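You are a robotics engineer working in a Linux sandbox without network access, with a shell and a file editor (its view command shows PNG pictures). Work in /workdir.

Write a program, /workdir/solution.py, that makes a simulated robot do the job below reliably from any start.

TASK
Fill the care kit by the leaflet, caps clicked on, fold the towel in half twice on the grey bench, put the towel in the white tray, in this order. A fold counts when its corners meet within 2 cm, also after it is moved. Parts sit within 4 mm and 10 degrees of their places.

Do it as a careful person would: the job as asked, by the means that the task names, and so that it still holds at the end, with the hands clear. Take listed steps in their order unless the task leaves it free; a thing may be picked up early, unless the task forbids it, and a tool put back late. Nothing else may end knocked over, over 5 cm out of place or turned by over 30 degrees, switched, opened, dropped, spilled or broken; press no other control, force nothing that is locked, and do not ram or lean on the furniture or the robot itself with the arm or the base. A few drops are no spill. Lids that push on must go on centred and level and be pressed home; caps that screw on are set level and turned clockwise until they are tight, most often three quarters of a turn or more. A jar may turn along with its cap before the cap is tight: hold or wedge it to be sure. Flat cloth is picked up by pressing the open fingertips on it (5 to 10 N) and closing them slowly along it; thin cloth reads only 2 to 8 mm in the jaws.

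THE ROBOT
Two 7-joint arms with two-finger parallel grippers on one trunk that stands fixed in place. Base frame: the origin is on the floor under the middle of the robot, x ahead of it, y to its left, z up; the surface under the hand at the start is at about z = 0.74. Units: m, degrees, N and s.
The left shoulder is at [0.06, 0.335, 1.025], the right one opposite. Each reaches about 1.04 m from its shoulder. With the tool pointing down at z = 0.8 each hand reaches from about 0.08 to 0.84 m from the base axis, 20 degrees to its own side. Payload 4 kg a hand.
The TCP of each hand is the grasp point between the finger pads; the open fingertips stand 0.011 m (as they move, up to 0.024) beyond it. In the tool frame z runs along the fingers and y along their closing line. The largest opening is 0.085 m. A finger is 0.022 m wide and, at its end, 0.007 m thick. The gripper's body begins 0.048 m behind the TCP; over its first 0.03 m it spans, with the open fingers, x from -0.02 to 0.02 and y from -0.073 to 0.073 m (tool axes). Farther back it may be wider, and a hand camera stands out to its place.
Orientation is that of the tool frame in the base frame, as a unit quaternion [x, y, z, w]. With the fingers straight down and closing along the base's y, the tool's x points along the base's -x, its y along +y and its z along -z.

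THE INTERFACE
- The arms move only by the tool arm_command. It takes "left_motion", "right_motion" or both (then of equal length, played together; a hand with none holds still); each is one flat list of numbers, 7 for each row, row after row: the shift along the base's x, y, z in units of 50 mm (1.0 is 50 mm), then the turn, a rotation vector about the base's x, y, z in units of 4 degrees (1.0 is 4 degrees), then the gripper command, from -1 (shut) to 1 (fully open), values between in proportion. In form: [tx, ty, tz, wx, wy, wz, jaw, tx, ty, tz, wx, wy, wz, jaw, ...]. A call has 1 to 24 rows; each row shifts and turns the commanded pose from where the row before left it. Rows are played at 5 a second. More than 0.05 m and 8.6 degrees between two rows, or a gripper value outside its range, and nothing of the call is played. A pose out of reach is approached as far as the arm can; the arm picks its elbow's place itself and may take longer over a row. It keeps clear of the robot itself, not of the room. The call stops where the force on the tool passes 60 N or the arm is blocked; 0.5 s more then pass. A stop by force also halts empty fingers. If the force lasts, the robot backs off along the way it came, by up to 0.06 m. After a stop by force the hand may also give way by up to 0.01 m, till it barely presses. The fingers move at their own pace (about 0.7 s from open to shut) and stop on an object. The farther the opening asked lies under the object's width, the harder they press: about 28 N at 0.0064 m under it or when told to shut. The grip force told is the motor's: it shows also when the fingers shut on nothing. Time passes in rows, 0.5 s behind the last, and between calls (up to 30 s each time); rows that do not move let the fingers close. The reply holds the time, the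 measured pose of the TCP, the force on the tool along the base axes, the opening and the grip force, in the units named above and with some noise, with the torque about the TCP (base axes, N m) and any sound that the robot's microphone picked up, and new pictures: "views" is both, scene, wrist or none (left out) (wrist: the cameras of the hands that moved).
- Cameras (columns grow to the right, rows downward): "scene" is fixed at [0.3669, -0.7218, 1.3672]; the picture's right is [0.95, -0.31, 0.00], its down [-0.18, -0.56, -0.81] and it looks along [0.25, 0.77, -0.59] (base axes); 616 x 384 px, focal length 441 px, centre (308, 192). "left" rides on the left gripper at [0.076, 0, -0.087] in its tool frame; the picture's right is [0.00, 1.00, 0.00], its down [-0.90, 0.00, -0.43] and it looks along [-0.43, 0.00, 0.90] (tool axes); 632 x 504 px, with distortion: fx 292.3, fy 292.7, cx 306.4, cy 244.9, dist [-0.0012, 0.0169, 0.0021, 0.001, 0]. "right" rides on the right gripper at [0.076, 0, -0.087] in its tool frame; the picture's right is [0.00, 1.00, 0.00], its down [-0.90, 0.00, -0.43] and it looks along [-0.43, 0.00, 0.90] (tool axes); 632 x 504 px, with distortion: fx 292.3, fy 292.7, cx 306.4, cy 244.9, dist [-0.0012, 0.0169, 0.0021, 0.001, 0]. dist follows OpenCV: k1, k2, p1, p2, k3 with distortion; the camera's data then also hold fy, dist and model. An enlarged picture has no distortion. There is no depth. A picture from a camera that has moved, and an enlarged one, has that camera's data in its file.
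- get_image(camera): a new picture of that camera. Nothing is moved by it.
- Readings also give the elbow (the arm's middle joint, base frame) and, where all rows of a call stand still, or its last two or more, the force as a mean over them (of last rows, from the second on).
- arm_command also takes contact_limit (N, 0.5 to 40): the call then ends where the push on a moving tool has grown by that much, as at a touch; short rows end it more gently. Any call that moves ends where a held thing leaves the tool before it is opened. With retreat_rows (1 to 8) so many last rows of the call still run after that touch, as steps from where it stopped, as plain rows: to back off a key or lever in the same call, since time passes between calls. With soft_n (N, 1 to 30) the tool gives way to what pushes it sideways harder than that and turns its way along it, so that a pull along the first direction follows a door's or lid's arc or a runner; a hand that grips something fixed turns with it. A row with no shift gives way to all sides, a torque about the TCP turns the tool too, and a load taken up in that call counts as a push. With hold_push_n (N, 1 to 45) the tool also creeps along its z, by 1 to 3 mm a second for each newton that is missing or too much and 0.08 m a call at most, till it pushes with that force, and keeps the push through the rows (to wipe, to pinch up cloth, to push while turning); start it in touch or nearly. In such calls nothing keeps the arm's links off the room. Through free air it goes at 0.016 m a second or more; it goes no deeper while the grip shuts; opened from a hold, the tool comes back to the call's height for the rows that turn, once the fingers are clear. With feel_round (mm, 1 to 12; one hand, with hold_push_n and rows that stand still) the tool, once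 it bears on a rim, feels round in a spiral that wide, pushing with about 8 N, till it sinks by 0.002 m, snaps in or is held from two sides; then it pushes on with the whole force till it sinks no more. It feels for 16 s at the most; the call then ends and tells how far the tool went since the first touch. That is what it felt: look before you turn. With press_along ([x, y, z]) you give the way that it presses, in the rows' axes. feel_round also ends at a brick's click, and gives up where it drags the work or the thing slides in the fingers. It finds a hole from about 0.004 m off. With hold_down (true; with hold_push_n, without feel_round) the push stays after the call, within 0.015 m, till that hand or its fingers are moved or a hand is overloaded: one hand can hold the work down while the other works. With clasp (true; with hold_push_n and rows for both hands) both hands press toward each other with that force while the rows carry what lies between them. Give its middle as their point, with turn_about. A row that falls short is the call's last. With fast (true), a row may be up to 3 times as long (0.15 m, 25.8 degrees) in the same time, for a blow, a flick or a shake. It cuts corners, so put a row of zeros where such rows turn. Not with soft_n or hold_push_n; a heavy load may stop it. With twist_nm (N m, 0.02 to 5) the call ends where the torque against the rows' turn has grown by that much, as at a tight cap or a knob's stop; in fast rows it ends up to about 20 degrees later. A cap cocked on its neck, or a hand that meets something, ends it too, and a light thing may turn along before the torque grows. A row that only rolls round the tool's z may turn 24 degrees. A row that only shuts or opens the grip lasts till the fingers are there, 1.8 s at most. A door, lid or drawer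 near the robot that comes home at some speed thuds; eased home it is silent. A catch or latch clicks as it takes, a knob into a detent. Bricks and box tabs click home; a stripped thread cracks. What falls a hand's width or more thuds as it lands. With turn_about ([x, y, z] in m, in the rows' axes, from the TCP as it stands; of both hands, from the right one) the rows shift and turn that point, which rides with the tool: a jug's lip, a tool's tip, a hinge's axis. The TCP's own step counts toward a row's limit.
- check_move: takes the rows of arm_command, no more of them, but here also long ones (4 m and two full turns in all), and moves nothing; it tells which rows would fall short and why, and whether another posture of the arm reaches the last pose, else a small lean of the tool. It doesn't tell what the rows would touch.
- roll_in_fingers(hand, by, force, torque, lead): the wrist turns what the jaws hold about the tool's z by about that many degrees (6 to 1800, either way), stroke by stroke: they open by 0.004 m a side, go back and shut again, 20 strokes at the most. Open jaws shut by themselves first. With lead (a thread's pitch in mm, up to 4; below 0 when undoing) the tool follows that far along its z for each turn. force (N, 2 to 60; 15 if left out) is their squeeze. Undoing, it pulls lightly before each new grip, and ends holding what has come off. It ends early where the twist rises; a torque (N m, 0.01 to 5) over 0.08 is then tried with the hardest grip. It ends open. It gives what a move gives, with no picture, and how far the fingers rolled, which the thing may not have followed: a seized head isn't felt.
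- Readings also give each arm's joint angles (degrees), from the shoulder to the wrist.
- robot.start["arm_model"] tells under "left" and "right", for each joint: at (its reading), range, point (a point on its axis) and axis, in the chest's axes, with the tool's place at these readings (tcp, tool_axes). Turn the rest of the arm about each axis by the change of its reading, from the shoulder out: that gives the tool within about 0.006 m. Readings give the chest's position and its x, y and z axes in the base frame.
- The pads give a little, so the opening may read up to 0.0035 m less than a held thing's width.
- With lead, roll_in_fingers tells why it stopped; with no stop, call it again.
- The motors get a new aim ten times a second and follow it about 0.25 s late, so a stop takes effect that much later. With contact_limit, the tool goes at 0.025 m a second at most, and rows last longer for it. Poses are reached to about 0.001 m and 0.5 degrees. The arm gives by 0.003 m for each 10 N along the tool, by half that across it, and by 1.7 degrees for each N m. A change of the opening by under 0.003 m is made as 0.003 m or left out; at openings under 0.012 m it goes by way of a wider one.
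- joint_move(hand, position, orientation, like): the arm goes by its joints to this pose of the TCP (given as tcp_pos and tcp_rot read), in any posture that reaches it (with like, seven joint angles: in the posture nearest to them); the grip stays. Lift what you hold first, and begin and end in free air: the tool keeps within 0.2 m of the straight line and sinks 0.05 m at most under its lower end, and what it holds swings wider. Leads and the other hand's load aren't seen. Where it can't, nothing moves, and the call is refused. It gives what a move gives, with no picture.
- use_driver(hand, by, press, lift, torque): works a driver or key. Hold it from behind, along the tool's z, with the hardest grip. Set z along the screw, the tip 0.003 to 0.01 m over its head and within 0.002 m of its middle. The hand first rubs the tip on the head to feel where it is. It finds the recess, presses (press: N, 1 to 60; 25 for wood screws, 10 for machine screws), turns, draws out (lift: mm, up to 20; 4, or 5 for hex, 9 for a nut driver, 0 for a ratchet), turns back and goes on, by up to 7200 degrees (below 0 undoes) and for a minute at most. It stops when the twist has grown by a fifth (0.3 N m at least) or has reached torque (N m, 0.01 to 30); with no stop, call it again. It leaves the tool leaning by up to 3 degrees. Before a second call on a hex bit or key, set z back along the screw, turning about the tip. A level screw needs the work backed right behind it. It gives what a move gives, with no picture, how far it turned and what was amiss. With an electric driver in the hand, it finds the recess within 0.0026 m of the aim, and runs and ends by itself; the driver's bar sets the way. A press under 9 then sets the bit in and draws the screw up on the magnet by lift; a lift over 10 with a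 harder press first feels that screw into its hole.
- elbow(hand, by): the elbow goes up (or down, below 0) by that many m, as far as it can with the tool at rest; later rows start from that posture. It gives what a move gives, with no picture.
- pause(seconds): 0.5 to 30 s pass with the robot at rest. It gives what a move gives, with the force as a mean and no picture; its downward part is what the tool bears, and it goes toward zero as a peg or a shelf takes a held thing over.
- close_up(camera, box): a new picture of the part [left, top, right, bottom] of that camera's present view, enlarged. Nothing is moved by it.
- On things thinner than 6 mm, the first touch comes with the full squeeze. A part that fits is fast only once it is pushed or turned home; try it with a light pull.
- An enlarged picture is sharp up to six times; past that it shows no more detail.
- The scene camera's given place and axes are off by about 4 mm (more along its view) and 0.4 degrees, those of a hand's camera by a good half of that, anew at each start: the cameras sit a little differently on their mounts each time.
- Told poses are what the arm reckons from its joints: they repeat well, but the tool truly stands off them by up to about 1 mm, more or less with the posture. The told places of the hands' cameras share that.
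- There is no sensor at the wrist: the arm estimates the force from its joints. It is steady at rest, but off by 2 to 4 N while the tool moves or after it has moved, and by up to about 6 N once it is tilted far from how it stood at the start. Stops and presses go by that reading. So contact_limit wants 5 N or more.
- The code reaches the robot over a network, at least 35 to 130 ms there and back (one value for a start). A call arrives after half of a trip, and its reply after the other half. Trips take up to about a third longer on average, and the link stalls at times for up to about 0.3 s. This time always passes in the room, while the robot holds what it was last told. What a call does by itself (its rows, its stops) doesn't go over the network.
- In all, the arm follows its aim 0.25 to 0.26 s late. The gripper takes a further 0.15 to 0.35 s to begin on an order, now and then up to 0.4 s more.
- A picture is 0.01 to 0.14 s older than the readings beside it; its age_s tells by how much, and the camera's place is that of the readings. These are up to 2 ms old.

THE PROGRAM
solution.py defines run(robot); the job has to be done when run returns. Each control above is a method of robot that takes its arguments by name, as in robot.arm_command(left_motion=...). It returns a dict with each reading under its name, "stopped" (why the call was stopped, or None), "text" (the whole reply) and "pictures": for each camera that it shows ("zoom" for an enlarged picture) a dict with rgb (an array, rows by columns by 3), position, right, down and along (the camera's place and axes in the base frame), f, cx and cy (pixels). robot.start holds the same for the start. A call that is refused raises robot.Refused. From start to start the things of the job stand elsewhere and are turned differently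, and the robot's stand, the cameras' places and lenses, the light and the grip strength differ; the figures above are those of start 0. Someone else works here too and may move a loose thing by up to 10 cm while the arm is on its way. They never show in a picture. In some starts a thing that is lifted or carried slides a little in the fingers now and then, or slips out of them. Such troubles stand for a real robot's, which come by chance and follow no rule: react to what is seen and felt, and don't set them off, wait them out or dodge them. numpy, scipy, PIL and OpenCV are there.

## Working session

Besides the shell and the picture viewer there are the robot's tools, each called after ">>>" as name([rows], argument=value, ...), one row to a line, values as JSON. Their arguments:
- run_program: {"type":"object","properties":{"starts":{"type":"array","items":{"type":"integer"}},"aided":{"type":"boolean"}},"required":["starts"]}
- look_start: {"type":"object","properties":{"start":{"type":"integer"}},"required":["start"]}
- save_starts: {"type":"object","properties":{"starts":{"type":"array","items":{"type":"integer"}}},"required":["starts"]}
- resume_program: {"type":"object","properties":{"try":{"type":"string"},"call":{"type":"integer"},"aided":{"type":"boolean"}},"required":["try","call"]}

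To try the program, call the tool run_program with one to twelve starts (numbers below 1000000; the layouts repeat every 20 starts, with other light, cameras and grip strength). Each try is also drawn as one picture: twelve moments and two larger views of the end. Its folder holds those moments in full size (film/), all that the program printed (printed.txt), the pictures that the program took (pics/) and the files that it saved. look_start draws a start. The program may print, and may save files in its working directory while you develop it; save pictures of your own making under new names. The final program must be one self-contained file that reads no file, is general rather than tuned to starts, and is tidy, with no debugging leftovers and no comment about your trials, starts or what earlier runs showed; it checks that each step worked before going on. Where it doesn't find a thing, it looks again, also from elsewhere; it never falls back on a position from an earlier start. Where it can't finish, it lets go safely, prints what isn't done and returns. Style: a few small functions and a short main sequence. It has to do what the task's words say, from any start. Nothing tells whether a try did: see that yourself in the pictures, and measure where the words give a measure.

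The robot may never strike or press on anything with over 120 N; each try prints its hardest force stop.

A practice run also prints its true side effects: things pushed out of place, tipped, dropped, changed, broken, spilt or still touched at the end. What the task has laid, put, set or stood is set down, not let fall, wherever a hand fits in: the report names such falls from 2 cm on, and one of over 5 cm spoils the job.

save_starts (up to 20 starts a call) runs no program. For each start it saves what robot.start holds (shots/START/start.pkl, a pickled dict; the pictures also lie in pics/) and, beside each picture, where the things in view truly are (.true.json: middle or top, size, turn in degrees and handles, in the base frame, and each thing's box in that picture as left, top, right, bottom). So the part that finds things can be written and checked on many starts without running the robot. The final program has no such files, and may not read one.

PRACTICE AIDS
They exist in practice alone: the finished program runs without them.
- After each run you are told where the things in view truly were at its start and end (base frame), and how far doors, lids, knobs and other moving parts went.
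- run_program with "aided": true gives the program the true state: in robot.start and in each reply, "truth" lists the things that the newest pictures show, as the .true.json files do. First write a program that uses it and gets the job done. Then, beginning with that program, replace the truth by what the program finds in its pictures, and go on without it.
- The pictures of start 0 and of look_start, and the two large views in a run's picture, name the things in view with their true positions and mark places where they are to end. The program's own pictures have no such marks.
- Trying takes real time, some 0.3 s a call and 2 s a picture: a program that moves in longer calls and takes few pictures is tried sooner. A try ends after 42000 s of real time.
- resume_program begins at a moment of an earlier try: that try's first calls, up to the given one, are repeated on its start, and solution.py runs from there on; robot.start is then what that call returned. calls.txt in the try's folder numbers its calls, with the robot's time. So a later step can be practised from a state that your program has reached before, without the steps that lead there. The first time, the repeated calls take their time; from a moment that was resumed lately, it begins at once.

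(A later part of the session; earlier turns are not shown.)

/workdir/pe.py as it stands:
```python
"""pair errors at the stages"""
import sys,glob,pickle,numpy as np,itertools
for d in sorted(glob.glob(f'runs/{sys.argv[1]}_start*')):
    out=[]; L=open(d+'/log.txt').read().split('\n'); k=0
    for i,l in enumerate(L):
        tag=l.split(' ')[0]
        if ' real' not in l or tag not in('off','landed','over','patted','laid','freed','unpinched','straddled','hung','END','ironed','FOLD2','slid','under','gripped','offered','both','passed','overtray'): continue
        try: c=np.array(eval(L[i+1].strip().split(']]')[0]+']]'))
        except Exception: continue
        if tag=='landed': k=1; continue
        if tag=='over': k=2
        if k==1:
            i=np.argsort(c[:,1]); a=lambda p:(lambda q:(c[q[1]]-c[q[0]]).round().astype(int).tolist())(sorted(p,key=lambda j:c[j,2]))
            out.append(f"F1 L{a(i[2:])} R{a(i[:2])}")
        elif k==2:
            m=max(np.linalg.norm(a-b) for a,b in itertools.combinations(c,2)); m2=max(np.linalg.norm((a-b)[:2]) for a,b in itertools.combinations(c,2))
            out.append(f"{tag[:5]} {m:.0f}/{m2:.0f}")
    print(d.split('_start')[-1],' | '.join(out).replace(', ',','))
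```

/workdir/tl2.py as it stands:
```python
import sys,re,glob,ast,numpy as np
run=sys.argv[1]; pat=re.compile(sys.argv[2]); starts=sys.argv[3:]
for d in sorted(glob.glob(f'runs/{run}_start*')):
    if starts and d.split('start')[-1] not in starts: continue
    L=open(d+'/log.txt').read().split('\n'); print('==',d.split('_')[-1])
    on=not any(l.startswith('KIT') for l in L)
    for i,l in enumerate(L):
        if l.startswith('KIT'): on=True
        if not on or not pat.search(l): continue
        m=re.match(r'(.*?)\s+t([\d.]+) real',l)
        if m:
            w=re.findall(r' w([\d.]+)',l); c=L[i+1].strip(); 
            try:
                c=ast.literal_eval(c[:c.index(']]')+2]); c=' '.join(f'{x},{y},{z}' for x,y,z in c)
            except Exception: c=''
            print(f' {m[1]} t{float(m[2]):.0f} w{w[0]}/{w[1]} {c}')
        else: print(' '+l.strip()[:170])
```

View /workdir/viz/a.png

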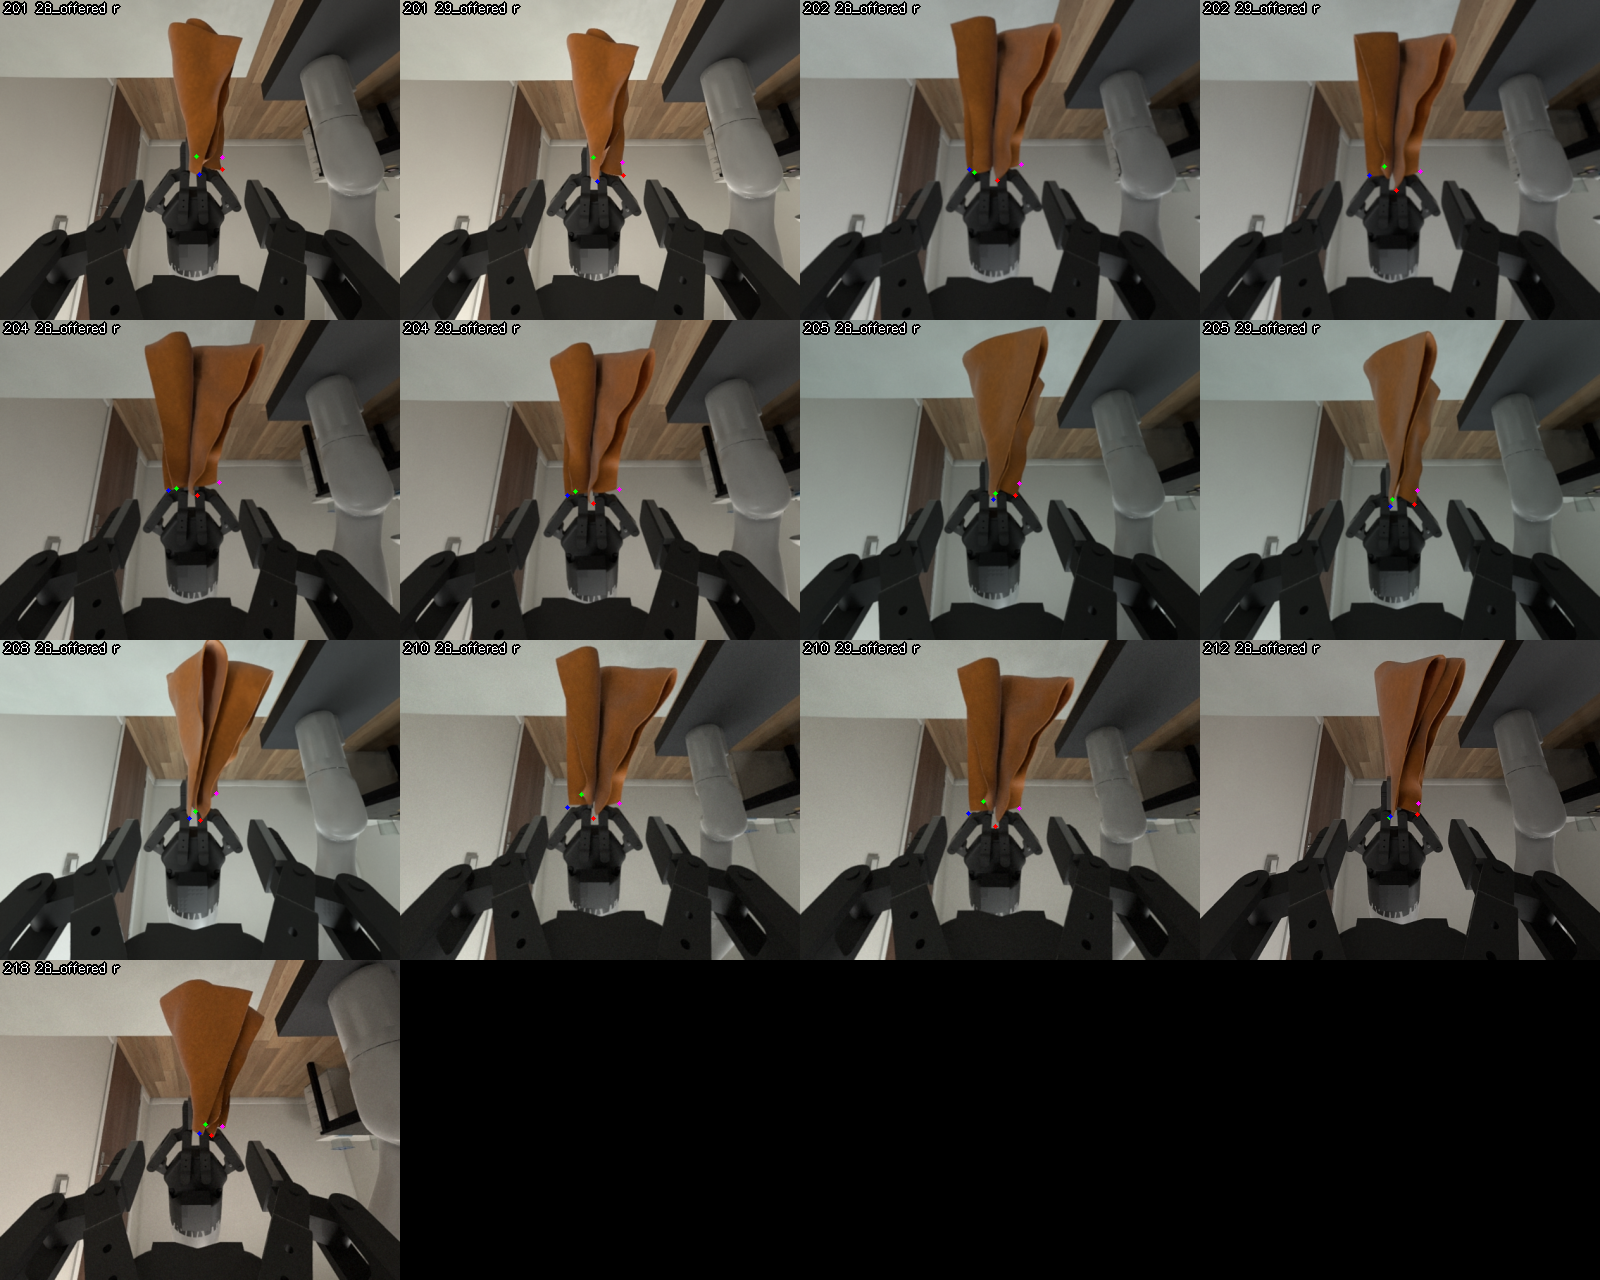

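```bash
cd /workdir; cat trays.json | head -c 1500; echo; cat t22.py | head -60; cat kin.py
```

```text
{"0": [0.571, -0.221, 165.0], "1": [0.536, -0.372, 1.0], "2": [0.555, -0.325, 172.0], "3": [0.532, -0.418, -14.0], "4": [0.471, -0.333, -21.0], "5": [0.418, -0.404, 83.0], "6": [0.565, -0.218, -14.0], "7": [0.628, -0.425, 75.0], "8": [0.346, -0.428, -10.0], "9": [0.533, -0.183, -176.0], "10": [0.36, -0.478, 17.0], "11": [0.417, -0.382, 165.0], "12": [0.419, -0.351, -99.0], "13": [0.503, -0.4, -90.0], "14": [0.515, -0.288, 178.0], "15": [0.511, -0.341, -175.0], "16": [0.538, -0.286, -148.0], "17": [0.55, -0.323, 31.0], "18": [0.531, -0.253, -8.0], "19": [0.488, -0.366, -21.0]}
import json,re,pickle,numpy as np,kin,dev,glob
from sol import *
for s in (140,147,150,152):
    d=f'runs/050_start{s}'; J=[json.loads(l) for l in open(d+'/joints.jsonl')]
    st=pickle.load(open(f'shots/{s%20}/start.pkl','rb')); A=kin.Arm(st,'left')
    if s==140: print(np.degrees(A.lim).round())
    t=[float(m[1]) for l in open(d+'/log.txt') if (m:=re.match(r'under.*?\s+t([\d.]+) real',l))][1]
    r=[r['left'] for r in J if r['t']<=t+0.1 and 'left' in r][-1]; print(s,r['p'],r['j'],r['e'])
    q=np.radians(r['j']); bx,by=dev.BENCH[s%20]; left=by+0.6425
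    for x in (r['p'][0],):
      for tilt in (72,80,90,100,110,120,130):
        p=face_pose('left',np.array([x,left+0.004]),-0.035,0.0,0.06,tilt)
        q,e=A.ik(p[:3],rotation(p),q); P=A.fk(q)[2]
        print('   ',tilt,np.degrees(q).round().tolist(),round(e,4),round(stretch('left',p),3),'elbow',P[3].round(2),'wrist',P[5].round(2))
import numpy as np, pickle
from scipy.spatial.transform import Rotation as Rot
class Arm:
    def __init__(s,start,h):
        m=start['arm_model'][h]; C=np.array(start['chest axes']).T; c=np.array(start['chest position'])
        s.at=np.radians(m['at']); s.lim=np.radians(m['range'])
        s.pt=np.array(m['point'])@C.T+c; s.ax=np.array(m['axis'])@C.T; s.ax/=np.linalg.norm(s.ax,axis=1)[:,None]
        s.tcp=C@np.array(m['tcp'])+c; s.R=Rot.from_matrix(C@np.array(m['tool_axes']).T).as_matrix()
    def fk(s,q):
        R=np.eye(3); t=np.zeros(3); P=[];A=[]
        Rs=Rot.from_rotvec(s.ax*(q-s.at)[:,None]).as_matrix()
        for i in range(7):
            P.append(R@s.pt[i]+t); A.append(R@s.ax[i])
            t=t+R@(s.pt[i]-Rs[i]@s.pt[i]); R=R@Rs[i]
        return R@s.tcp+t,R@s.R,np.array(P),np.array(A)
    def ik(s,p,rot,q0,it=60):
        q=np.array(q0,float)
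        for _ in range(it):
            x,R,P,A=s.fk(q)
            e=np.r_[p-x,0.3*Rot.from_matrix(rot.as_matrix()@R.T).as_rotvec()]
            if np.linalg.norm(e)<1e-4: break
            J=np.r_[np.cross(A,x-P).T,0.3*A.T]
            dq=J.T@np.linalg.solve(J@J.T+1e-3*np.eye(6),e)
            q=np.clip(q+dq*min(1,0.3/np.abs(dq).max()),s.lim[:,0],s.lim[:,1])
        return q,np.linalg.norm(e)
```

```bash
cd /workdir && ls runs | tr '\n' ' ' | cut -c1-1500; echo; grep -n -A32 "def hand_over" old_src8/*.py | cut -c1-200 | head -70; for s in 40 41 42 43 57; do echo == $s; grep -E "off|passed" runs/045_start$s/log.txt | grep -v real | tail -4; done
```

```text
002_start15 003_start15 004_start15 005_start15 006_start15 006_start4 006_start9 007_start15 008_start4 009_start1 009_start15 009_start18 009_start2 009_start4 009_start8 010_start1 010_start15 010_start18 010_start2 010_start4 010_start8 011_start4 011_start9 012_start0 012_start13 012_start7 012_start8 013_start0 013_start13 013_start7 013_start8 014_start21 014_start22 014_start23 014_start25 014_start26 014_start27 014_start30 014_start31 015_start24 015_start28 015_start29 015_start30 015_start32 015_start33 015_start36 015_start37 016_start28 016_start30 017_start28 017_start30 017_start47 017_start52 018_start1 018_start15 018_start18 018_start2 018_start4 018_start8 019_start1 019_start15 019_start18 019_start2 019_start4 019_start8 020_start8 021_start8 022_start8 023_start8 024_start8 025_start8 026_start8 027_start8 028_start8 029_start1 030_start1 031_start1 032_start8 033_start8 034_start1 034_start10 034_start18 034_start4 034_start7 034_start8 035_start10 036_start10 037_start10 038_start10 039_start7 040_start0 040_start1 040_start10 040_start11 040_start13 040_start18 040_start19 040_start2 040_start5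 040_start6 040_start7 040_start8 041_start0 041_start1 041_start10 041_start11 041_start13 041_start18 041_start19 041_start2 041_start5 041_start6 041_start7 041_start8 042_start0 042_start1 042_start10 042_start11 042_start13 042_start18 042_start19 042_start2 042_start5 042_start6 042_start7 042_start8 043_start3 044_start0 044_start1 044_start10 044_start2

== 40
    right off [-29.0, 0.0, -23.0] [1.0, 1.0]
    left off [-25.0, -1.0, -15.0] [-3.0, -7.0]
== 41
    right off [-29.0, 1.0, -22.0] [1.0, 0.0]
    left off [-24.0, -2.0, 1.0] [-4.0, -23.0]
== 42
    right off [-28.0, -1.0, -21.0] [-0.0, -1.0]
    left off [-26.0, 1.0, -15.0] [-2.0, -7.0]
== 43
    right off [-29.0, 2.0, -22.0] [1.0, -0.0]
    left off [-26.0, 3.0, -16.0] [-2.0, -6.0]
== 57
    right off [-32.0, 3.0, -9.0] [4.0, -13.0]
    left off [-28.0, -2.0, -20.0] [0.0, -2.0]
```

```bash
cd /workdir && grep -n -A26 "def hand_over" old_src14/d_fold.py | cut -c1-200; for d in runs/052_start* runs/053_start*; do echo == $d; grep -E " off \[" $d/log.txt | grep -E "\], \[.*\], \[.*\], \[" | tail -3; done; python3 pe.py 052 | head -60
```

```text
479:    def hand_over(self, depth):
480-        """Lift the folded towel, which the left hand holds so deep, and pass it to the right hand."""
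481-        arms = self.arms
482-        self.note("left off")
483-        start, top = fingertip(arms.pose["left"])[:2], np.array([max(0.42, self.front + 0.13), self.left - 0.17])
484-        self.carry(*[{"left": face_pose("left", start + share * (top - start), up, 0.0, 0.0, tilt, roll)} for share, up, tilt, roll in (
485-            (0.0, 0.02, FLAT, 0), (0.1, 0.07, FLAT, 0), (0.3, 0.14, 60, 10), (0.5, 0.21, 30, 45), (1.0, 0.29, STACK_ANGLE + 135, 90))], speed=0.03)
486-        tip = fingertip(arms.pose["left"]) + rotation(arms.pose["left"]).apply([-0.004, 0.0, -depth])
487-        grip = face_pose("right", top, 0.29, 0.0, 0.0, 45, 90)
488-        grip = changed(grip, tip + rotation(grip).apply([STACK_GRIP[0], 0.0, STACK_GRIP[1]]) - fingertip(grip))
489-        arms.go("right", changed(grip, rotation(grip).apply(-0.07 * UP), opening=0.07), step=0.05)
490-        self.note("offered")
491-        arms.go("right", changed(grip, opening=0.07), step=0.02, rest=1)
492-        arms.go("right", grip, rest=1)
493-        self.note("both")
494-        if arms.width("right") < THICKNESS[4][0]:
495-            self.let_go(["right"], 0.07)
496-            raise Spoilt("the right hand did not get all layers")
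497-        self.let_go(["left"], 0.03)
498-        arms.go("left", changed(arms.pose["left"], 0.12 * np.r_[Y, 0.0]))
499-        self.note("passed")
500-
501-    def lay_in(self, tray):
502-        """Lay the towel that hangs in the right hand into the tray's empty part, the hand clear of the foam's side."""
503-        arms, centre = self.arms, from_frame(tray, POCKET)
504-        easy = easy_yaw("right", centre)
505-        ways = [laying_way(centre, easy - 157 + wrap(tray[2] + side - easy + 157)) for side in (0, 90, -90)]
== runs/052_start160
    left off [[11, 1, -43], [29, 9, -34], [32, 1, -36], [1, 2, -42]]
== runs/052_start161
    left off [[-11, 2, -34], [1, 6, -5], [-11, 5, -32], [-17, 4, -29]]
== runs/052_start162
    left off [[-5, 1, -36], [17, 5, -5], [5, 4, -34], [-1, 2, -36]]
== runs/052_start165
    left off [[-10, 1, -32], [8, 5, -11], [-17, 5, -30], [-19, 3, -29]]
== runs/052_start166
== runs/052_start167
    left off [[-23, 0, -13], [12, 5, -2], [-7, 2, -38], [-18, 2, -22]]
== runs/052_start168
    left off [[2, 1, -33], [15, 5, -27], [21, 4, -33], [3, 4, -37]]
== runs/052_start169
== runs/052_start170
== runs/052_start172
    left off [[-13, 0, -30], [-1, 5, -1], [-13, 4, -29], [-12, 2, -33]]
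== runs/052_start178
    left off [[-10, 2, -33], [-13, 5, -16], [-12, 4, -40], [-15, 3, -33]]
== runs/052_start179
== runs/053_start180
== runs/053_start181
== runs/053_start182
== runs/053_start183
== runs/053_start184
== runs/053_start189
    left off [[-46, -12, -32], [-25, 17, -20], [-34, 9, -21], [-50, -1, -26]] w 4.0
    right off [[-17, 1, -8], [-3, -3, 4], [-8, -2, -12], [-8, -2, -28]] w 4.8
== runs/053_start193
    left off [[-38, -4, -36], [-21, 13, -32], [-39, -2, -39], [-39, -3, -33]] w 4.0
    right off [[-19, 1, -16], [-19, -10, 3], [-23, -1, -17], [-16, 0, -16]] w 4.0
== runs/053_start194
== runs/053_start195
== runs/053_start196
    left off [[-43, -7, -27], [-36, 17, -18], [-44, -5, -34], [-42, -5, -32]] w 4.1
    right off [[-10, 1, -13], [-2, -1, -1], [-19, -1, -19], [-16, 0, -18]] w 4.1
== runs/053_start197
== runs/053_start199
    left off [[-48, 8, -32], [-43, 11, -13], [-42, 13, -16], [-47, -11, -17]] w 4.1
    right off [[-18, -2, -27], [4, -1, -19], [0, -2, -19], [-4, 1, -27]] w 3.5
160 F1 L[-2,-8,4] R[-7,7,0] | F1 L[-2,-3,14] R[-7,6,0] | F1 L[-4,-9,3] R[-7,6,0] | F1 L[-7,-12,3] R[-7,6,0] | over 41/31 | off 31/29 | FOLD2 31/29 | slid 33/29 | under 29/28 | gripp 32/31 | offer 33/31 | both 32/30 | passe 83/59 | overt 89/86 | laid 71/69 | off 65/64 | END 65/64
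161 F1 L[-7,-3,9] R[-6,5,1] | F1 L[-8,20,21] R[-7,3,1] | F1 L[-12,12,20] R[-7,3,1] | F1 L[-14,15,15] R[-7,3,1] | over 34/32 | off 35/32 | FOLD2 35/32 | slid 37/31 | under 33/33 | gripp 31/30 | offer 33/16 | both 34/16 | passe 39/18 | overt 39/17 | laid 51/51 | off 54/47 | END 54/47
162 F1 L[-4,1,2] R[-1,2,1] | F1 L[-7,11,11] R[-1,2,1] | F1 L[-7,13,23] R[-1,2,2] | F1 L[-13,22,10] R[-1,2,1] | over 35/34 | off 38/36 | FOLD2 38/36 | slid 40/37 | under 36/36 | gripp 38/38 | offer 39/18 | both 40/18 | passe 58/43 | overt 54/24 | laid 51/51 | off 59/57 | END 59/57
165 F1 L[-10,-6,8] R[-5,7,1] | F1 L[-10,21,20] R[-7,5,1] | F1 L[-10,8,18] R[-7,5,1] | F1 L[-12,13,13] R[-7,5,1] | F1 L[-9,20,17] R[-7,5,2] | F1 L[-7,12,18] R[-7,5,2] | F1 L[-6,22,8] R[-7,5,1] | over 35/32 | off 35/33 | FOLD2 35/33 | slid 39/31 | slid 36/33 | under 34/33 | gripp 33/32 | offer 33/23 | both 33/23 | passe 40/32 | overt 46/40 | laid 57/57 | off 37/36 | END 147/147
166 F1 L[-8,-9,10] R[-15,9,0] | F1 L[-9,14,23] R[-16,6,0] | F1 L[-10,15,31] R[-16,6,0] | F1 L[-16,12,40] R[-16,6,0] | F1 L[-15,16,15] R[-15,7,0] | F1 L[-9,9,22] R[-15,7,0] | F1 L[-16,14,21] R[-15,7,0] | F1 L[-17,17,13] R[-15,7,0]
167 F1 L[4,-1,9] R[-10,1,2] | F1 L[-2,23,19] R[-10,-1,2] | F1 L[-13,20,19] R[-10,-1,2] | F1 L[-26,26,17] R[-9,-1,2] | over 37/37 | off 43/37 | FOLD2 43/37 | slid 49/30 | slid 47/34 | under 41/39 | gripp 41/40 | offer 42/37 | both 42/36 | passe 46/38 | overt 48/45 | laid 48/41 | off 51/50 | END 51/50
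168 F1 L[-2,-5,5] R[-2,-1,3] | F1 L[-1,-1,11] R[-3,-1,3] | F1 L[-3,-6,4] R[-3,-1,3] | F1 L[-7,-7,5] R[-3,-1,3] | over 35/23 | off 16/16 | FOLD2 16/16 | slid 18/18 | under 17/17 | gripp 19/19 | offer 23/22 | both 23/22 | passe 39/34 | overt 57/43 | laid 36/35 | off 28/28 | END 28/28
169 F1 L[-3,-5,10] R[7,-3,4] | F1 L[-6,7,14] R[8,-1,3] | F1 L[-8,-4,12] R[8,-1,3] | F1 L[-3,-6,5] R[8,-1,4] | over 35/17 | off 29/28 | FOLD2 29/28 | slid 31/31 | slid 36/36 | under 38/36 | gripp 40/39 | slid 38/38 | under 40/36 | gripp 42/41
170 
172 F1 L[-1,-4,12] R[-2,-1,2] | F1 L[-4,14,18] R[-2,-1,2] | F1 L[-13,3,21] R[-2,-1,2] | F1 L[-19,10,7] R[-2,-1,2] | F1 L[-13,13,15] R[-2,-2,2] | F1 L[-16,6,20] R[-2,-2,2] | F1 L[-21,12,4] R[-2,-2,2] | over 34/30 | off 38/34 | FOLD2 38/34 | slid 38/34 | under 36/35 | gripp 34/33 | offer 34/9 | both 34/9 | passe 41/17 | overt 40/17 | laid 39/35 | off 39/33 | END 39/33
178 F1 L[-10,-7,11] R[-1,4,0] | F1 L[-11,13,17] R[-2,4,0] | F1 L[-24,8,3] R[-2,4,0] | F1 L[-23,6,10] R[-2,4,0] | over 42/28 | off 26/21 | FOLD2 26/21 | slid 28/20 | under 25/24 | gripp 24/23 | offer 24/5 | both 24/5 | passe 31/22 | overt 33/26 | laid 28/28 | off 28/25 | END 28/25
179 
```

```bash
cd /workdir && grep -n "STACK_ANGLE\|STACK_GRIP" old_src8/*.py | cut -c1-220; python3 pe.py 045 | grep -o -E "^[0-9]+|\| over.*" | paste - - | head -20; python3 pe.py 053 | grep -o -E "^[0-9]+|\| over.*" | tr '\n' ' ' | sed 's/ \([12][0-9][0-9]\) /\n\1 /g'; echo; python3 pe.py 056 | grep -o -E "^[0-9]+|\| over.*" | tr '\n' ' ' | sed 's/ \(2[0-9][0-9]\) /\n\1 /g'; cat pe.py
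```

```text
40	| over 37/22 | off 19/15 | FOLD2 19/15 | slid 19/14 | under 19/18 | gripp 17/17 | offer 27/27 | both 13/10 | passe 14/10 | overt 13/12 | laid 14/13 | off 23/18 | END 23/18
41	| over 40/25 | off 24/16 | FOLD2 24/16 | slid 21/15 | under 24/18 | gripp 23/18 | offer 26/25 | both 18/9 | passe 19/9 | overt 19/8 | laid 19/16 | off 24/18 | END 24/18
42	| over 39/26 | off 29/21 | FOLD2 29/21 | slid 26/19 | under 26/22 | gripp 21/18 | offer 23/21 | both 19/18 | passe 276/120 | overt 278/116 | laid 94/90 | off 102/102 | END 102/102
43	| over 43/29 | off 24/17 | FOLD2 24/17 | slid 28/16 | under 26/24 | gripp 23/16 | offer 22/19 | both 10/3 | passe 10/2 | overt 10/5 | laid 9/8 | off 23/18 | END 23/18
45	48
50	53
| over 43/34 | off 34/32 | FOLD2 34/32 | slid 31/29 | under 25/25 | gripp 28/27 | offer 58/49 | both 63/57 | passe 60/54 | END 95/51	57
| over 40/28 | off 27/22 | FOLD2 27/22 | slid 29/22 | under 30/23 | gripp 34/26 | offer 36/33 | both 24/19 | passe 23/19 | overt 24/20 | laid 24/24 | off 28/27 | END 28/27	58
67	| over 49/30 | off 27/23 | FOLD2 27/23 | slid 27/24 | under 29/24 | gripp 28/21 | offer 30/29 | both 20/16 | passe 20/16 | END 20/18
72	
180
181 182 | over 33/26 | off 31/30 | FOLD2 31/30 | slid 35/27 | slid 162/150 | under 188/188 | gripp 188/188 | slid 188/188 | under 188/188 | gripp 188/188
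183 184 | over 59/55 | off 58/58 | FOLD2 58/58 | slid 57/50 | slid 56/31 | slid 303/148 | under 238/238 | gripp 238/238
189 | over 42/32 | off 31/27 | FOLD2 31/27 | slid 41/24 | under 36/28 | gripp 38/30 | offer 44/38 | passe 33/21 | overt 33/23 | laid 33/25 | off 39/36 | patte 42/38 | END 42/38
193 | over 33/26 | off 27/24 | FOLD2 27/24 | slid 28/21 | under 30/26 | gripp 24/21 | offer 30/26 | passe 22/17 | overt 23/17 | laid 22/22 | off 32/28 | patte 32/28 | END 32/28
194 195
196 | over 48/31 | off 27/22 | FOLD2 27/22 | slid 29/14 | under 25/21 | gripp 28/23 | offer 35/33 | passe 25/4 | overt 24/3 | laid 21/18 | off 28/25 | patte 28/25 | END 28/25
197 199 | over 34/27 | off 22/22 | FOLD2 22/22 | slid 23/21 | under 20/19 | gripp 24/20 | offer 25/25 
200
201 | over 38/28 | off 24/24 | FOLD2 24/24 | slid 25/21 | under 24/23 | gripp 25/23 | offer 51/50 | offer 55/49
202 | over 28/8 | off 9/6 | FOLD2 9/6 | slid 22/18 | under 15/6 | gripp 25/7 | offer 59/58 | offer 59/58
203 204 | over 31/9 | off 9/9 | FOLD2 9/9 | slid 24/18 | under 13/8 | gripp 28/7 | offer 59/58 | offer 61/60
205 | over 34/13 | off 14/7 | FOLD2 14/7 | slid 25/15 | under 19/7 | gripp 26/5 | offer 52/48 | offer 57/53
206 | over 192/192 | off 193/193 | FOLD2 193/193
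207 208 | over 33/18 | off 16/15 | FOLD2 16/15 | slid 24/21 | under 20/16 | gripp 28/16 | offer 67/52 | passe 275/117 | overt 277/110 | laid 61/50 | off 58/58 | END 58/58
210 | over 33/27 | off 27/26 | FOLD2 27/26 | slid 33/23 | under 29/25 | gripp 31/25 | offer 59/59 | offer 59/59
212 | over 26/18 | off 19/16 | FOLD2 19/16 | slid 26/23 | under 22/18 | gripp 22/17 | offer 40/35 | passe 263/106 | overt 265/103 | laid 93/88 | off 92/91 | END 92/91
218 | over 36/16 | off 17/13 | FOLD2 17/13 | slid 23/14 | under 22/13 | gripp 24/12 | offer 25/24 | passe 27/25 | overt 29/28 | laid 29/22 | off 26/20 | END 26/20 """pair errors at the stages"""
import sys,glob,pickle,numpy as np,itertools
for d in sorted(glob.glob(f'runs/{sys.argv[1]}_start*')):
    out=[]; L=open(d+'/log.txt').read().split('\n'); k=0
    for i,l in enumerate(L):
        tag=l.split(' ')[0]
        if ' real' not in l or tag not in('off','landed','over','patted','laid','freed','unpinched','straddled','hung','END','ironed','FOLD2','slid','under','gripped','offered','both','passed','overtray'): continue
        try: c=np.array(eval(L[i+1].strip().split(']]')[0]+']]'))
        except Exception: continue
        if tag=='landed': k=1; continue
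        if tag=='over': k=2
        if k==1:
            i=np.argsort(c[:,1]); a=lambda p:(lambda q:(c[q[1]]-c[q[0]]).round().astype(int).tolist())(sorted(p,key=lambda j:c[j,2]))
            out.append(f"F1 L{a(i[2:])} R{a(i[:2])}")
        elif k==2:
            m=max(np.linalg.norm(a-b) for a,b in itertools.combinations(c,2)); m2=max(np.linalg.norm((a-b)[:2]) for a,b in itertools.combinations(c,2))
            out.append(f"{tag[:5]} {m:.0f}/{m2:.0f}")
    print(d.split('_start')[-1],' | '.join(out).replace(', ',','))
```

```bash
cd /workdir && head -c 600 runs/045_start40/solution.py; ls -la old_c_towel*.py old_src8 | head -20; grep -n -B2 -A28 "def hand_over" old_c_towel7.py | cut -c1-200 | head -60; python3 tl2.py 045 'gripped|offered|both|passed' 40 41 42 43 57 67 | grep -B1 -A2 offered
```

```text
import sys; sys.path.insert(0,'/workdir')
import sol, dev, json, pickle, glob
from sol import *
dev.install(sol)
CFG={}
def corners(self):
    t=dev.truth(self.arms.reply,'towel') or dev.PICS.get('truth')
    return np.array(t['own_corners'])
def nearest(self,p):
    c=corners(self); return c[np.linalg.norm(c-p,axis=1).argmin()]
def in_tool(p,c): return rotation(p).inv().apply(c-fingertip(p))
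def cheat(self,what,value):
    arms=self.arms; c=corners(self)
    if what=='flank':
        want=fingertip(value)+rotation(value).apply([-AHEAD,0,-DEPTH]); k=nearest(self,want)
        dev.log('   flank-rw-r--r-- 1 agent agent 13658 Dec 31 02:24 old_c_towel1.py
-rw-r--r-- 1 agent agent 14654 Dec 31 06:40 old_c_towel2.py
-rw-r--r-- 1 agent agent 18119 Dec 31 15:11 old_c_towel3.py
-rw-r--r-- 1 agent agent 21995 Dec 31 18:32 old_c_towel4.py
-rw-r--r-- 1 agent agent 25651 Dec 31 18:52 old_c_towel5.py
-rw-r--r-- 1 agent agent 25716 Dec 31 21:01 old_c_towel6.py
-rw-r--r-- 1 agent agent 29439 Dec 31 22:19 old_c_towel7.py

old_src8:
total 92
drwxr-xr-x  2 agent agent  4096 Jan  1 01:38 .
drwxr-xr-x 17 agent agent  4096 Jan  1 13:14 ..
-rw-r--r--  1 agent agent 16018 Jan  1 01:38 a_base.py
-rw-r--r--  1 agent agent 25947 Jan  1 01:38 b_kit.py
-rw-r--r--  1 agent agent  9925 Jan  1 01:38 c_towel.py
-rw-r--r--  1 agent agent 26604 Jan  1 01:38 d_fold.py
 gripped t458 w4.0/85.1 414,424,15 414,412,24 409,428,19 411,426,17
 offered t468 w4.0/60.1 455,187,322 475,169,317 462,178,329 461,178,327
 both t471 w4.0/4.4 466,179,323 469,169,318 469,175,330 467,175,328
 passed t476 w29.9/4.4 466,179,323 469,169,318 469,176,330 467,176,328
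--
 gripped t459 w4.5/85.1 360,375,17 371,363,33 359,377,30 358,373,17
 offered t468 w4.5/60.0 384,128,324 409,125,319 400,128,333 388,123,325
 both t472 w4.5/4.5 399,119,315 401,124,321 401,128,331 398,119,325
 passed t476 w30.4/4.5 399,119,314 401,124,321 401,128,331 399,119,325
--
 gripped t504 w4.6/85.1 401,324,19 404,311,28 395,321,22 391,323,16
 offered t514 w4.2/59.3 406,84,325 423,71,316 419,73,326 411,71,329
 both t518 w4.2/3.4 406,83,325 419,71,317 418,73,327 417,70,329
 passed t522 w30.0/3.4 299,78,80 419,71,317 418,74,327 417,70,329
--
 gripped t462 w4.0/85.3 425,327,11 429,311,27 422,324,14 424,324,13
 offered t473 w4.0/60.0 458,70,330 477,71,318 461,69,330 460,71,330
 both t477 w4.0/4.0 466,70,330 469,70,320 468,69,330 467,70,330
 passed t481 w30.0/4.0 467,70,330 469,70,320 469,69,330 468,70,330
--
 gripped t430 w4.1/85.2 470,428,9 490,418,35 467,430,20 475,434,17
 offered t440 w4.1/59.3 451,174,331 482,186,316 465,174,337 460,182,334
 both t444 w4.1/4.3 468,166,316 471,185,321 473,173,336 466,181,334
 passed t448 w30.0/4.3 469,166,316 473,185,321 474,173,336 468,181,334
--
 gripped t454 w4.2/85.1 460,274,24 457,262,28 456,253,25 465,272,7
 offered t463 w4.2/61.2 520,22,333 529,16,326 534,10,319 507,21,326
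 both t467 w4.2/4.2 519,23,332 520,14,328 520,7,320 518,20,327
 passed t471 w30.0/4.2 519,23,332 520,14,327 521,7,320 518,20,327
```

```bash
cd /workdir && sed -n '/def pick_folded/,/def hand_over/p' old_src8/d_fold.py | cut -c1-220; grep -n "STACK" old_src8/*.py | head; grep -n "^OVERHANG\|^AHEAD\|^TILT\|^LIP" old_src8/*.py; python3 - <<'E'
import re,numpy as np
for s in (40,41,42,43,57,67):
    L=open(f'/workdir/runs/045_start{s}/log.txt').read().split('\n')
    for i,l in enumerate(L):
        if l.startswith('offered'):
            j=max(k for k in range(i) if L[k].startswith('gripped'))
            for k in (j,i):
                print(s,L[k][:150].split('stop=')[0][:10],re.findall(r'\|(.) (\[[^\]]*\])',L[k]),L[k+1].strip()[:80])
E
```

```text
    def pick_folded(self, near):
        """Turn the folded towel's corners out over the left edge, lift it by them and pass it to the right hand."""
        arms, ahead = self.arms, 0.046
        corners = self.find(Corner("right", near, 0.0), 0.03)
        self.note("FOLD2")
        self.take_left(self.slide(Corner("left", corners.place, corners.angle + 90), max(corners.place[0], self.front + 0.05), 4).place[0] + ahead)
        start, top = fingertip(arms.pose["left"])[:2], np.array([max(0.4, self.front + 0.12), self.left - 0.22])
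        self.carry(*[{"left": face_pose("left", start + share * (top - start), up, 0.0, 0.0, tilt, roll)}
                     for share, up, tilt, roll in ((0.1, 0.08, 55, 20), (0.35, 0.19, 45, 70), (1.0, 0.29, 45, 90))], speed=0.03)
        grip = face_pose("right", top, 0.29, 0.0, 0.0, 45, 90)
        grip = changed(grip, rotation(grip).apply([0.002, 0.0, DEPTH + 0.002 - ahead]))
        arms.go("right", changed(grip, rotation(grip).apply(-0.07 * UP), opening=0.06), step=0.05, rest=1, views="wrist")
        self.note("offered")
        arms.untwist("right")
        arms.go("right", changed(grip, opening=0.06), step=0.02, rest=1)
        arms.go("right", grip, rest=1, views="wrist")
        self.note("both")
        if not self.gripping("right"):
            raise Spoilt("the right hand missed the towel")
        self.let_go(["left"], 0.03)
        arms.go("left", changed(arms.pose["left"], 0.08 * np.r_[Y, 0.0]))
        self.note("passed")

    def lay_in(self, tray):
        """Lay the towel that hangs in the right hand into the tray's empty part, the hand clear of the foam's side."""
        arms, centre = self.arms, from_frame(tray, POCKET)
        easy = easy_yaw("right", centre)
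        ways = [laying_way(centre, easy - 157 + wrap(tray[2] + side - easy + 157)) for side in (0, 90, -90)]

        def strain(way):
            poses = [goal["right"] for goal in way]
            return max(abs(stretch("right", p) - 0.48) for p in poses) + max(abs(p[3] - easy) for p in poses) / 1500

        print("ways", [round(strain(way), 2) for way in ways])
        way = next((way for way in sorted(ways, key=strain) if arms.reaches(*way)), None)
        if way is None:
            raise Spoilt("the tray is out of reach")
        self.carry(way[0], speed=0.03, rest=2)
        self.note("overtray")
        self.carry(*way[1:], speed=0.018, rest=1)
        self.note("laid")
        self.withdraw({"right": -1.0}, 0.016)
old_src8/c_towel.py:11:OVERHANG = 0.022
old_src8/c_towel.py:12:TILT, FLAT = 45.0, 72.0
old_src8/c_towel.py:13:AHEAD, DEPTH = 0.028, 0.022
40 gripped    [('l', '[0.45, 0.431, 0.762]'), ('r', '[0.479, -0.544, 1.018]')] [[414, 424, 15], [414, 412, 24], [409, 428, 19], [411, 426, 17]] 0.26 0.772
40 offered    [('l', '[0.468, 0.207, 1.047]'), ('r', '[0.467, 0.112, 1.108]')] [[455, 187, 322], [475, 169, 317], [462, 178, 329], [461, 178, 327]] 0.12 1.069
41 gripped    [('l', '[0.396, 0.379, 0.763]'), ('r', '[0.479, -0.544, 1.016]')] [[360, 375, 17], [371, 363, 33], [359, 377, 30], [358, 373, 17]] 0.26 0.773
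41 offered    [('l', '[0.399, 0.155, 1.046]'), ('r', '[0.399, 0.063, 1.107]')] [[384, 128, 324], [409, 125, 319], [400, 128, 333], [388, 123, 325]] 0.13 1.073
42 gripped    [('l', '[0.434, 0.33, 0.763]'), ('r', '[0.479, -0.552, 1.02]')] [[401, 324, 19], [404, 311, 28], [395, 321, 22], [391, 323, 16]] 0.26 0.772
42 offered    [('l', '[0.418, 0.106, 1.047]'), ('r', '[0.417, 0.004, 1.11]')] [[406, 84, 325], [423, 71, 316], [419, 73, 326], [411, 71, 329]] 0.13 1.069
43 gripped    [('l', '[0.464, 0.329, 0.763]'), ('r', '[0.479, -0.543, 1.017]')] [[425, 327, 11], [429, 311, 27], [422, 324, 14], [424, 324, 13]] 0.25 0.777
43 offered    [('l', '[0.467, 0.105, 1.046]'), ('r', '[0.468, 0.005, 1.11]')] [[458, 70, 330], [477, 71, 318], [461, 69, 330], [460, 71, 330]] 0.12 1.07
57 gripped    [('l', '[0.512, 0.429, 0.763]'), ('r', '[0.48, -0.551, 1.02]')] [[470, 428, 9], [490, 418, 35], [467, 430, 20], [475, 434, 17]] 0.26 0.775
57 offered    [('l', '[0.469, 0.206, 1.047]'), ('r', '[0.47, 0.105, 1.11]')] [[451, 174, 331], [482, 186, 316], [465, 174, 337], [460, 182, 334]] 0.12 1.077
67 gripped    [('l', '[0.5, 0.277, 0.764]'), ('r', '[0.479, -0.553, 1.008]')] [[460, 274, 24], [457, 262, 28], [456, 253, 25], [465, 272, 7]] 0.25 0.783
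67 offered    [('l', '[0.519, 0.054, 1.047]'), ('r', '[0.52, -0.044, 1.11]')] [[520, 22, 333], [529, 16, 326], [534, 10, 319], [507, 21, 326]] 0.12 1.073
```

```bash
cd /workdir
cp -r src old_src16
cat > drape.py <<'E'
"""One half of the folded towel hanging from a clamp on edge A; how far does the open corner swing out?"""
import numpy as np, sys
from scipy.optimize import minimize
import scipy.sparse as sp
N=16; h=0.148/(N-1)
U,V=np.meshgrid(np.arange(N)*h,np.arange(N)*h,indexing='ij'); P0=np.stack([U.ravel(),V.ravel(),0*U.ravel()],1)
idx=lambda i,j:i*N+j
T=[]
for i in range(N-1):
    for j in range(N-1):
        a,b,c,d=idx(i,j),idx(i+1,j),idx(i+1,j+1),idx(i,j+1)
        T+=[(a,b,c),(a,c,d)] if (i+j)%2 else [(a,b,d),(b,c,d)]
E={}
for t in T:
    for k in range(3): E.setdefault(tuple(sorted((t[k],t[(k+1)%3]))),[]).append(t[(k+2)%3])
ed=np.array(list(E)); L0=np.linalg.norm(P0[ed[:,0]]-P0[ed[:,1]],axis=1)
cot=lambda a,b:a@b/np.linalg.norm(np.cross(a,b))
rows=[]
for (a,b),o in E.items():
    if len(o)<2: continue
    c,d=o; x=P0; e0,e1,e2,e3,e4=x[b]-x[a],x[c]-x[a],x[d]-x[a],x[c]-x[b],x[d]-x[b]
    c01,c02,c03,c04=cot(e0,e1),cot(e0,e2),cot(-e0,e3),cot(-e0,e4)
    K=np.zeros(N*N); K[[a,b,c,d]]=[c03+c04,c01+c02,-c01-c03,-c02-c04]; rows.append(K*np.sqrt(1/(h*h)))
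K=sp.csr_matrix(np.array(rows)); Q=(K.T@K).tocsr()
m=np.zeros(N*N)
for t in T: m[list(t)]+=h*h/6
def solve(ahead,depth,tilt,c,kink=12,x0=None,spine=True):
    g=np.array([np.sin(np.radians(tilt)),np.cos(np.radians(tilt)),0])
    clamp=(np.abs(P0[:,0]-ahead)<=0.0112)&(P0[:,1]<=depth+1e-6)
    R=P0.copy(); R[:,2]=np.maximum(ahead+0.01-P0[:,0],0)*np.tan(np.radians(kink))*(P0[:,0]<ahead+0.01)
    ref=R.copy(); free=~clamp; B=c**3; ks=60.
    far=(P0[:,0]>0.147)*1.0*spine
    def f(z):
        X=ref.copy(); X[free]=z.reshape(-1,3)*0.01
        d=X[ed[:,0]]-X[ed[:,1]]; l=np.linalg.norm(d,axis=1); s=l-L0
        G=np.zeros_like(X); F=(ks*s/l)[:,None]*d; np.add.at(G,ed[:,0],F); np.add.at(G,ed[:,1],-F)
        QX=Q@X; pen=np.minimum(X[:,2],0)+far*np.maximum(X[:,2],0)*0
        e=0.5*ks*s@s+0.5*B*np.sum(X*QX)-m@(X@g)+0.5*ks*pen@pen
        G+=B*QX-m[:,None]*g; G[:,2]+=ks*pen
        return e*1e4,G[free].ravel()*100
    X=R.copy() if x0 is None else x0
    r=minimize(f,X[free].ravel()*100,jac=True,method='L-BFGS-B',options=dict(maxiter=6000,maxfun=8000,ftol=1e-13,gtol=1e-7,maxcor=20))
    X=ref.copy(); X[free]=r.x.reshape(-1,3)*0.01
    return X
if __name__=='__main__':
    for c in map(float,sys.argv[1].split(',')):
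        for ahead,depth in ((0.0493,0.03),(0.0395,0.02)):
            out=[]
            for tilt in map(float,sys.argv[2].split(',')):
                X=solve(ahead,depth,tilt,c); out.append(f"{tilt:.0f}: {(X[0]*1000).round().astype(int).tolist()}")
            print(c,ahead,*out,flush=True)
E
time OMP_NUM_THREADS=1 python3 drape.py 0.025,0.035 0,20,37,55
```

```text
0.025 0.0493 0: [1, 0, 13] 20: [2, 0, 17] 37: [5, 0, 23] 55: [9, -2, 26]
0.025 0.0395 0: [1, 0, 10] 20: [1, 0, 12] 37: [2, 0, 15] 55: [3, 0, 16]
0.035 0.0493 0: [1, 0, 11] 20: [1, 0, 12] 37: [1, 0, 15] 55: [2, 0, 17]
0.035 0.0395 0: [1, 0, 10] 20: [0, 0, 10] 37: [1, 0, 11] 55: [1, 0, 13]
real	0m14.572s
user	0m12.765s
sys	0m0.204s
```

```bash
cd /workdir && (OMP_NUM_THREADS=1 python3 drape.py 0.018 -10,0,10,20,37,45 & OMP_NUM_THREADS=1 python3 drape.py 0.013 -10,0,10,20,37,45; wait)
```

```text
0.013 0.0493 -10: [0, 0, 6] 0: [2, 0, 17] 10: [37, 1, 43] 20: [73, 1, 23] 37: [76, -1, 16] 45: [72, -2, 23]
0.018 0.0493 -10: [1, 0, 14] 0: [0, 0, 9] 10: [4, 0, 21] 20: [15, 0, 34] 37: [33, -4, 39] 45: [32, -4, 40]
0.018 0.0395 -10: [1, 0, 11] 0: [0, 0, 8] 10: [2, 0, 15] 20: [2, 0, 15] 37: [8, -2, 23] 45: [13, -4, 24]
0.013 0.0395 -10: [1, 0, 11] 0: [0, 0, 8] 10: [1, 0, 13] 20: [15, -1, 30] 37: [29, -3, 31] 45: [56, -3, 12]
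```

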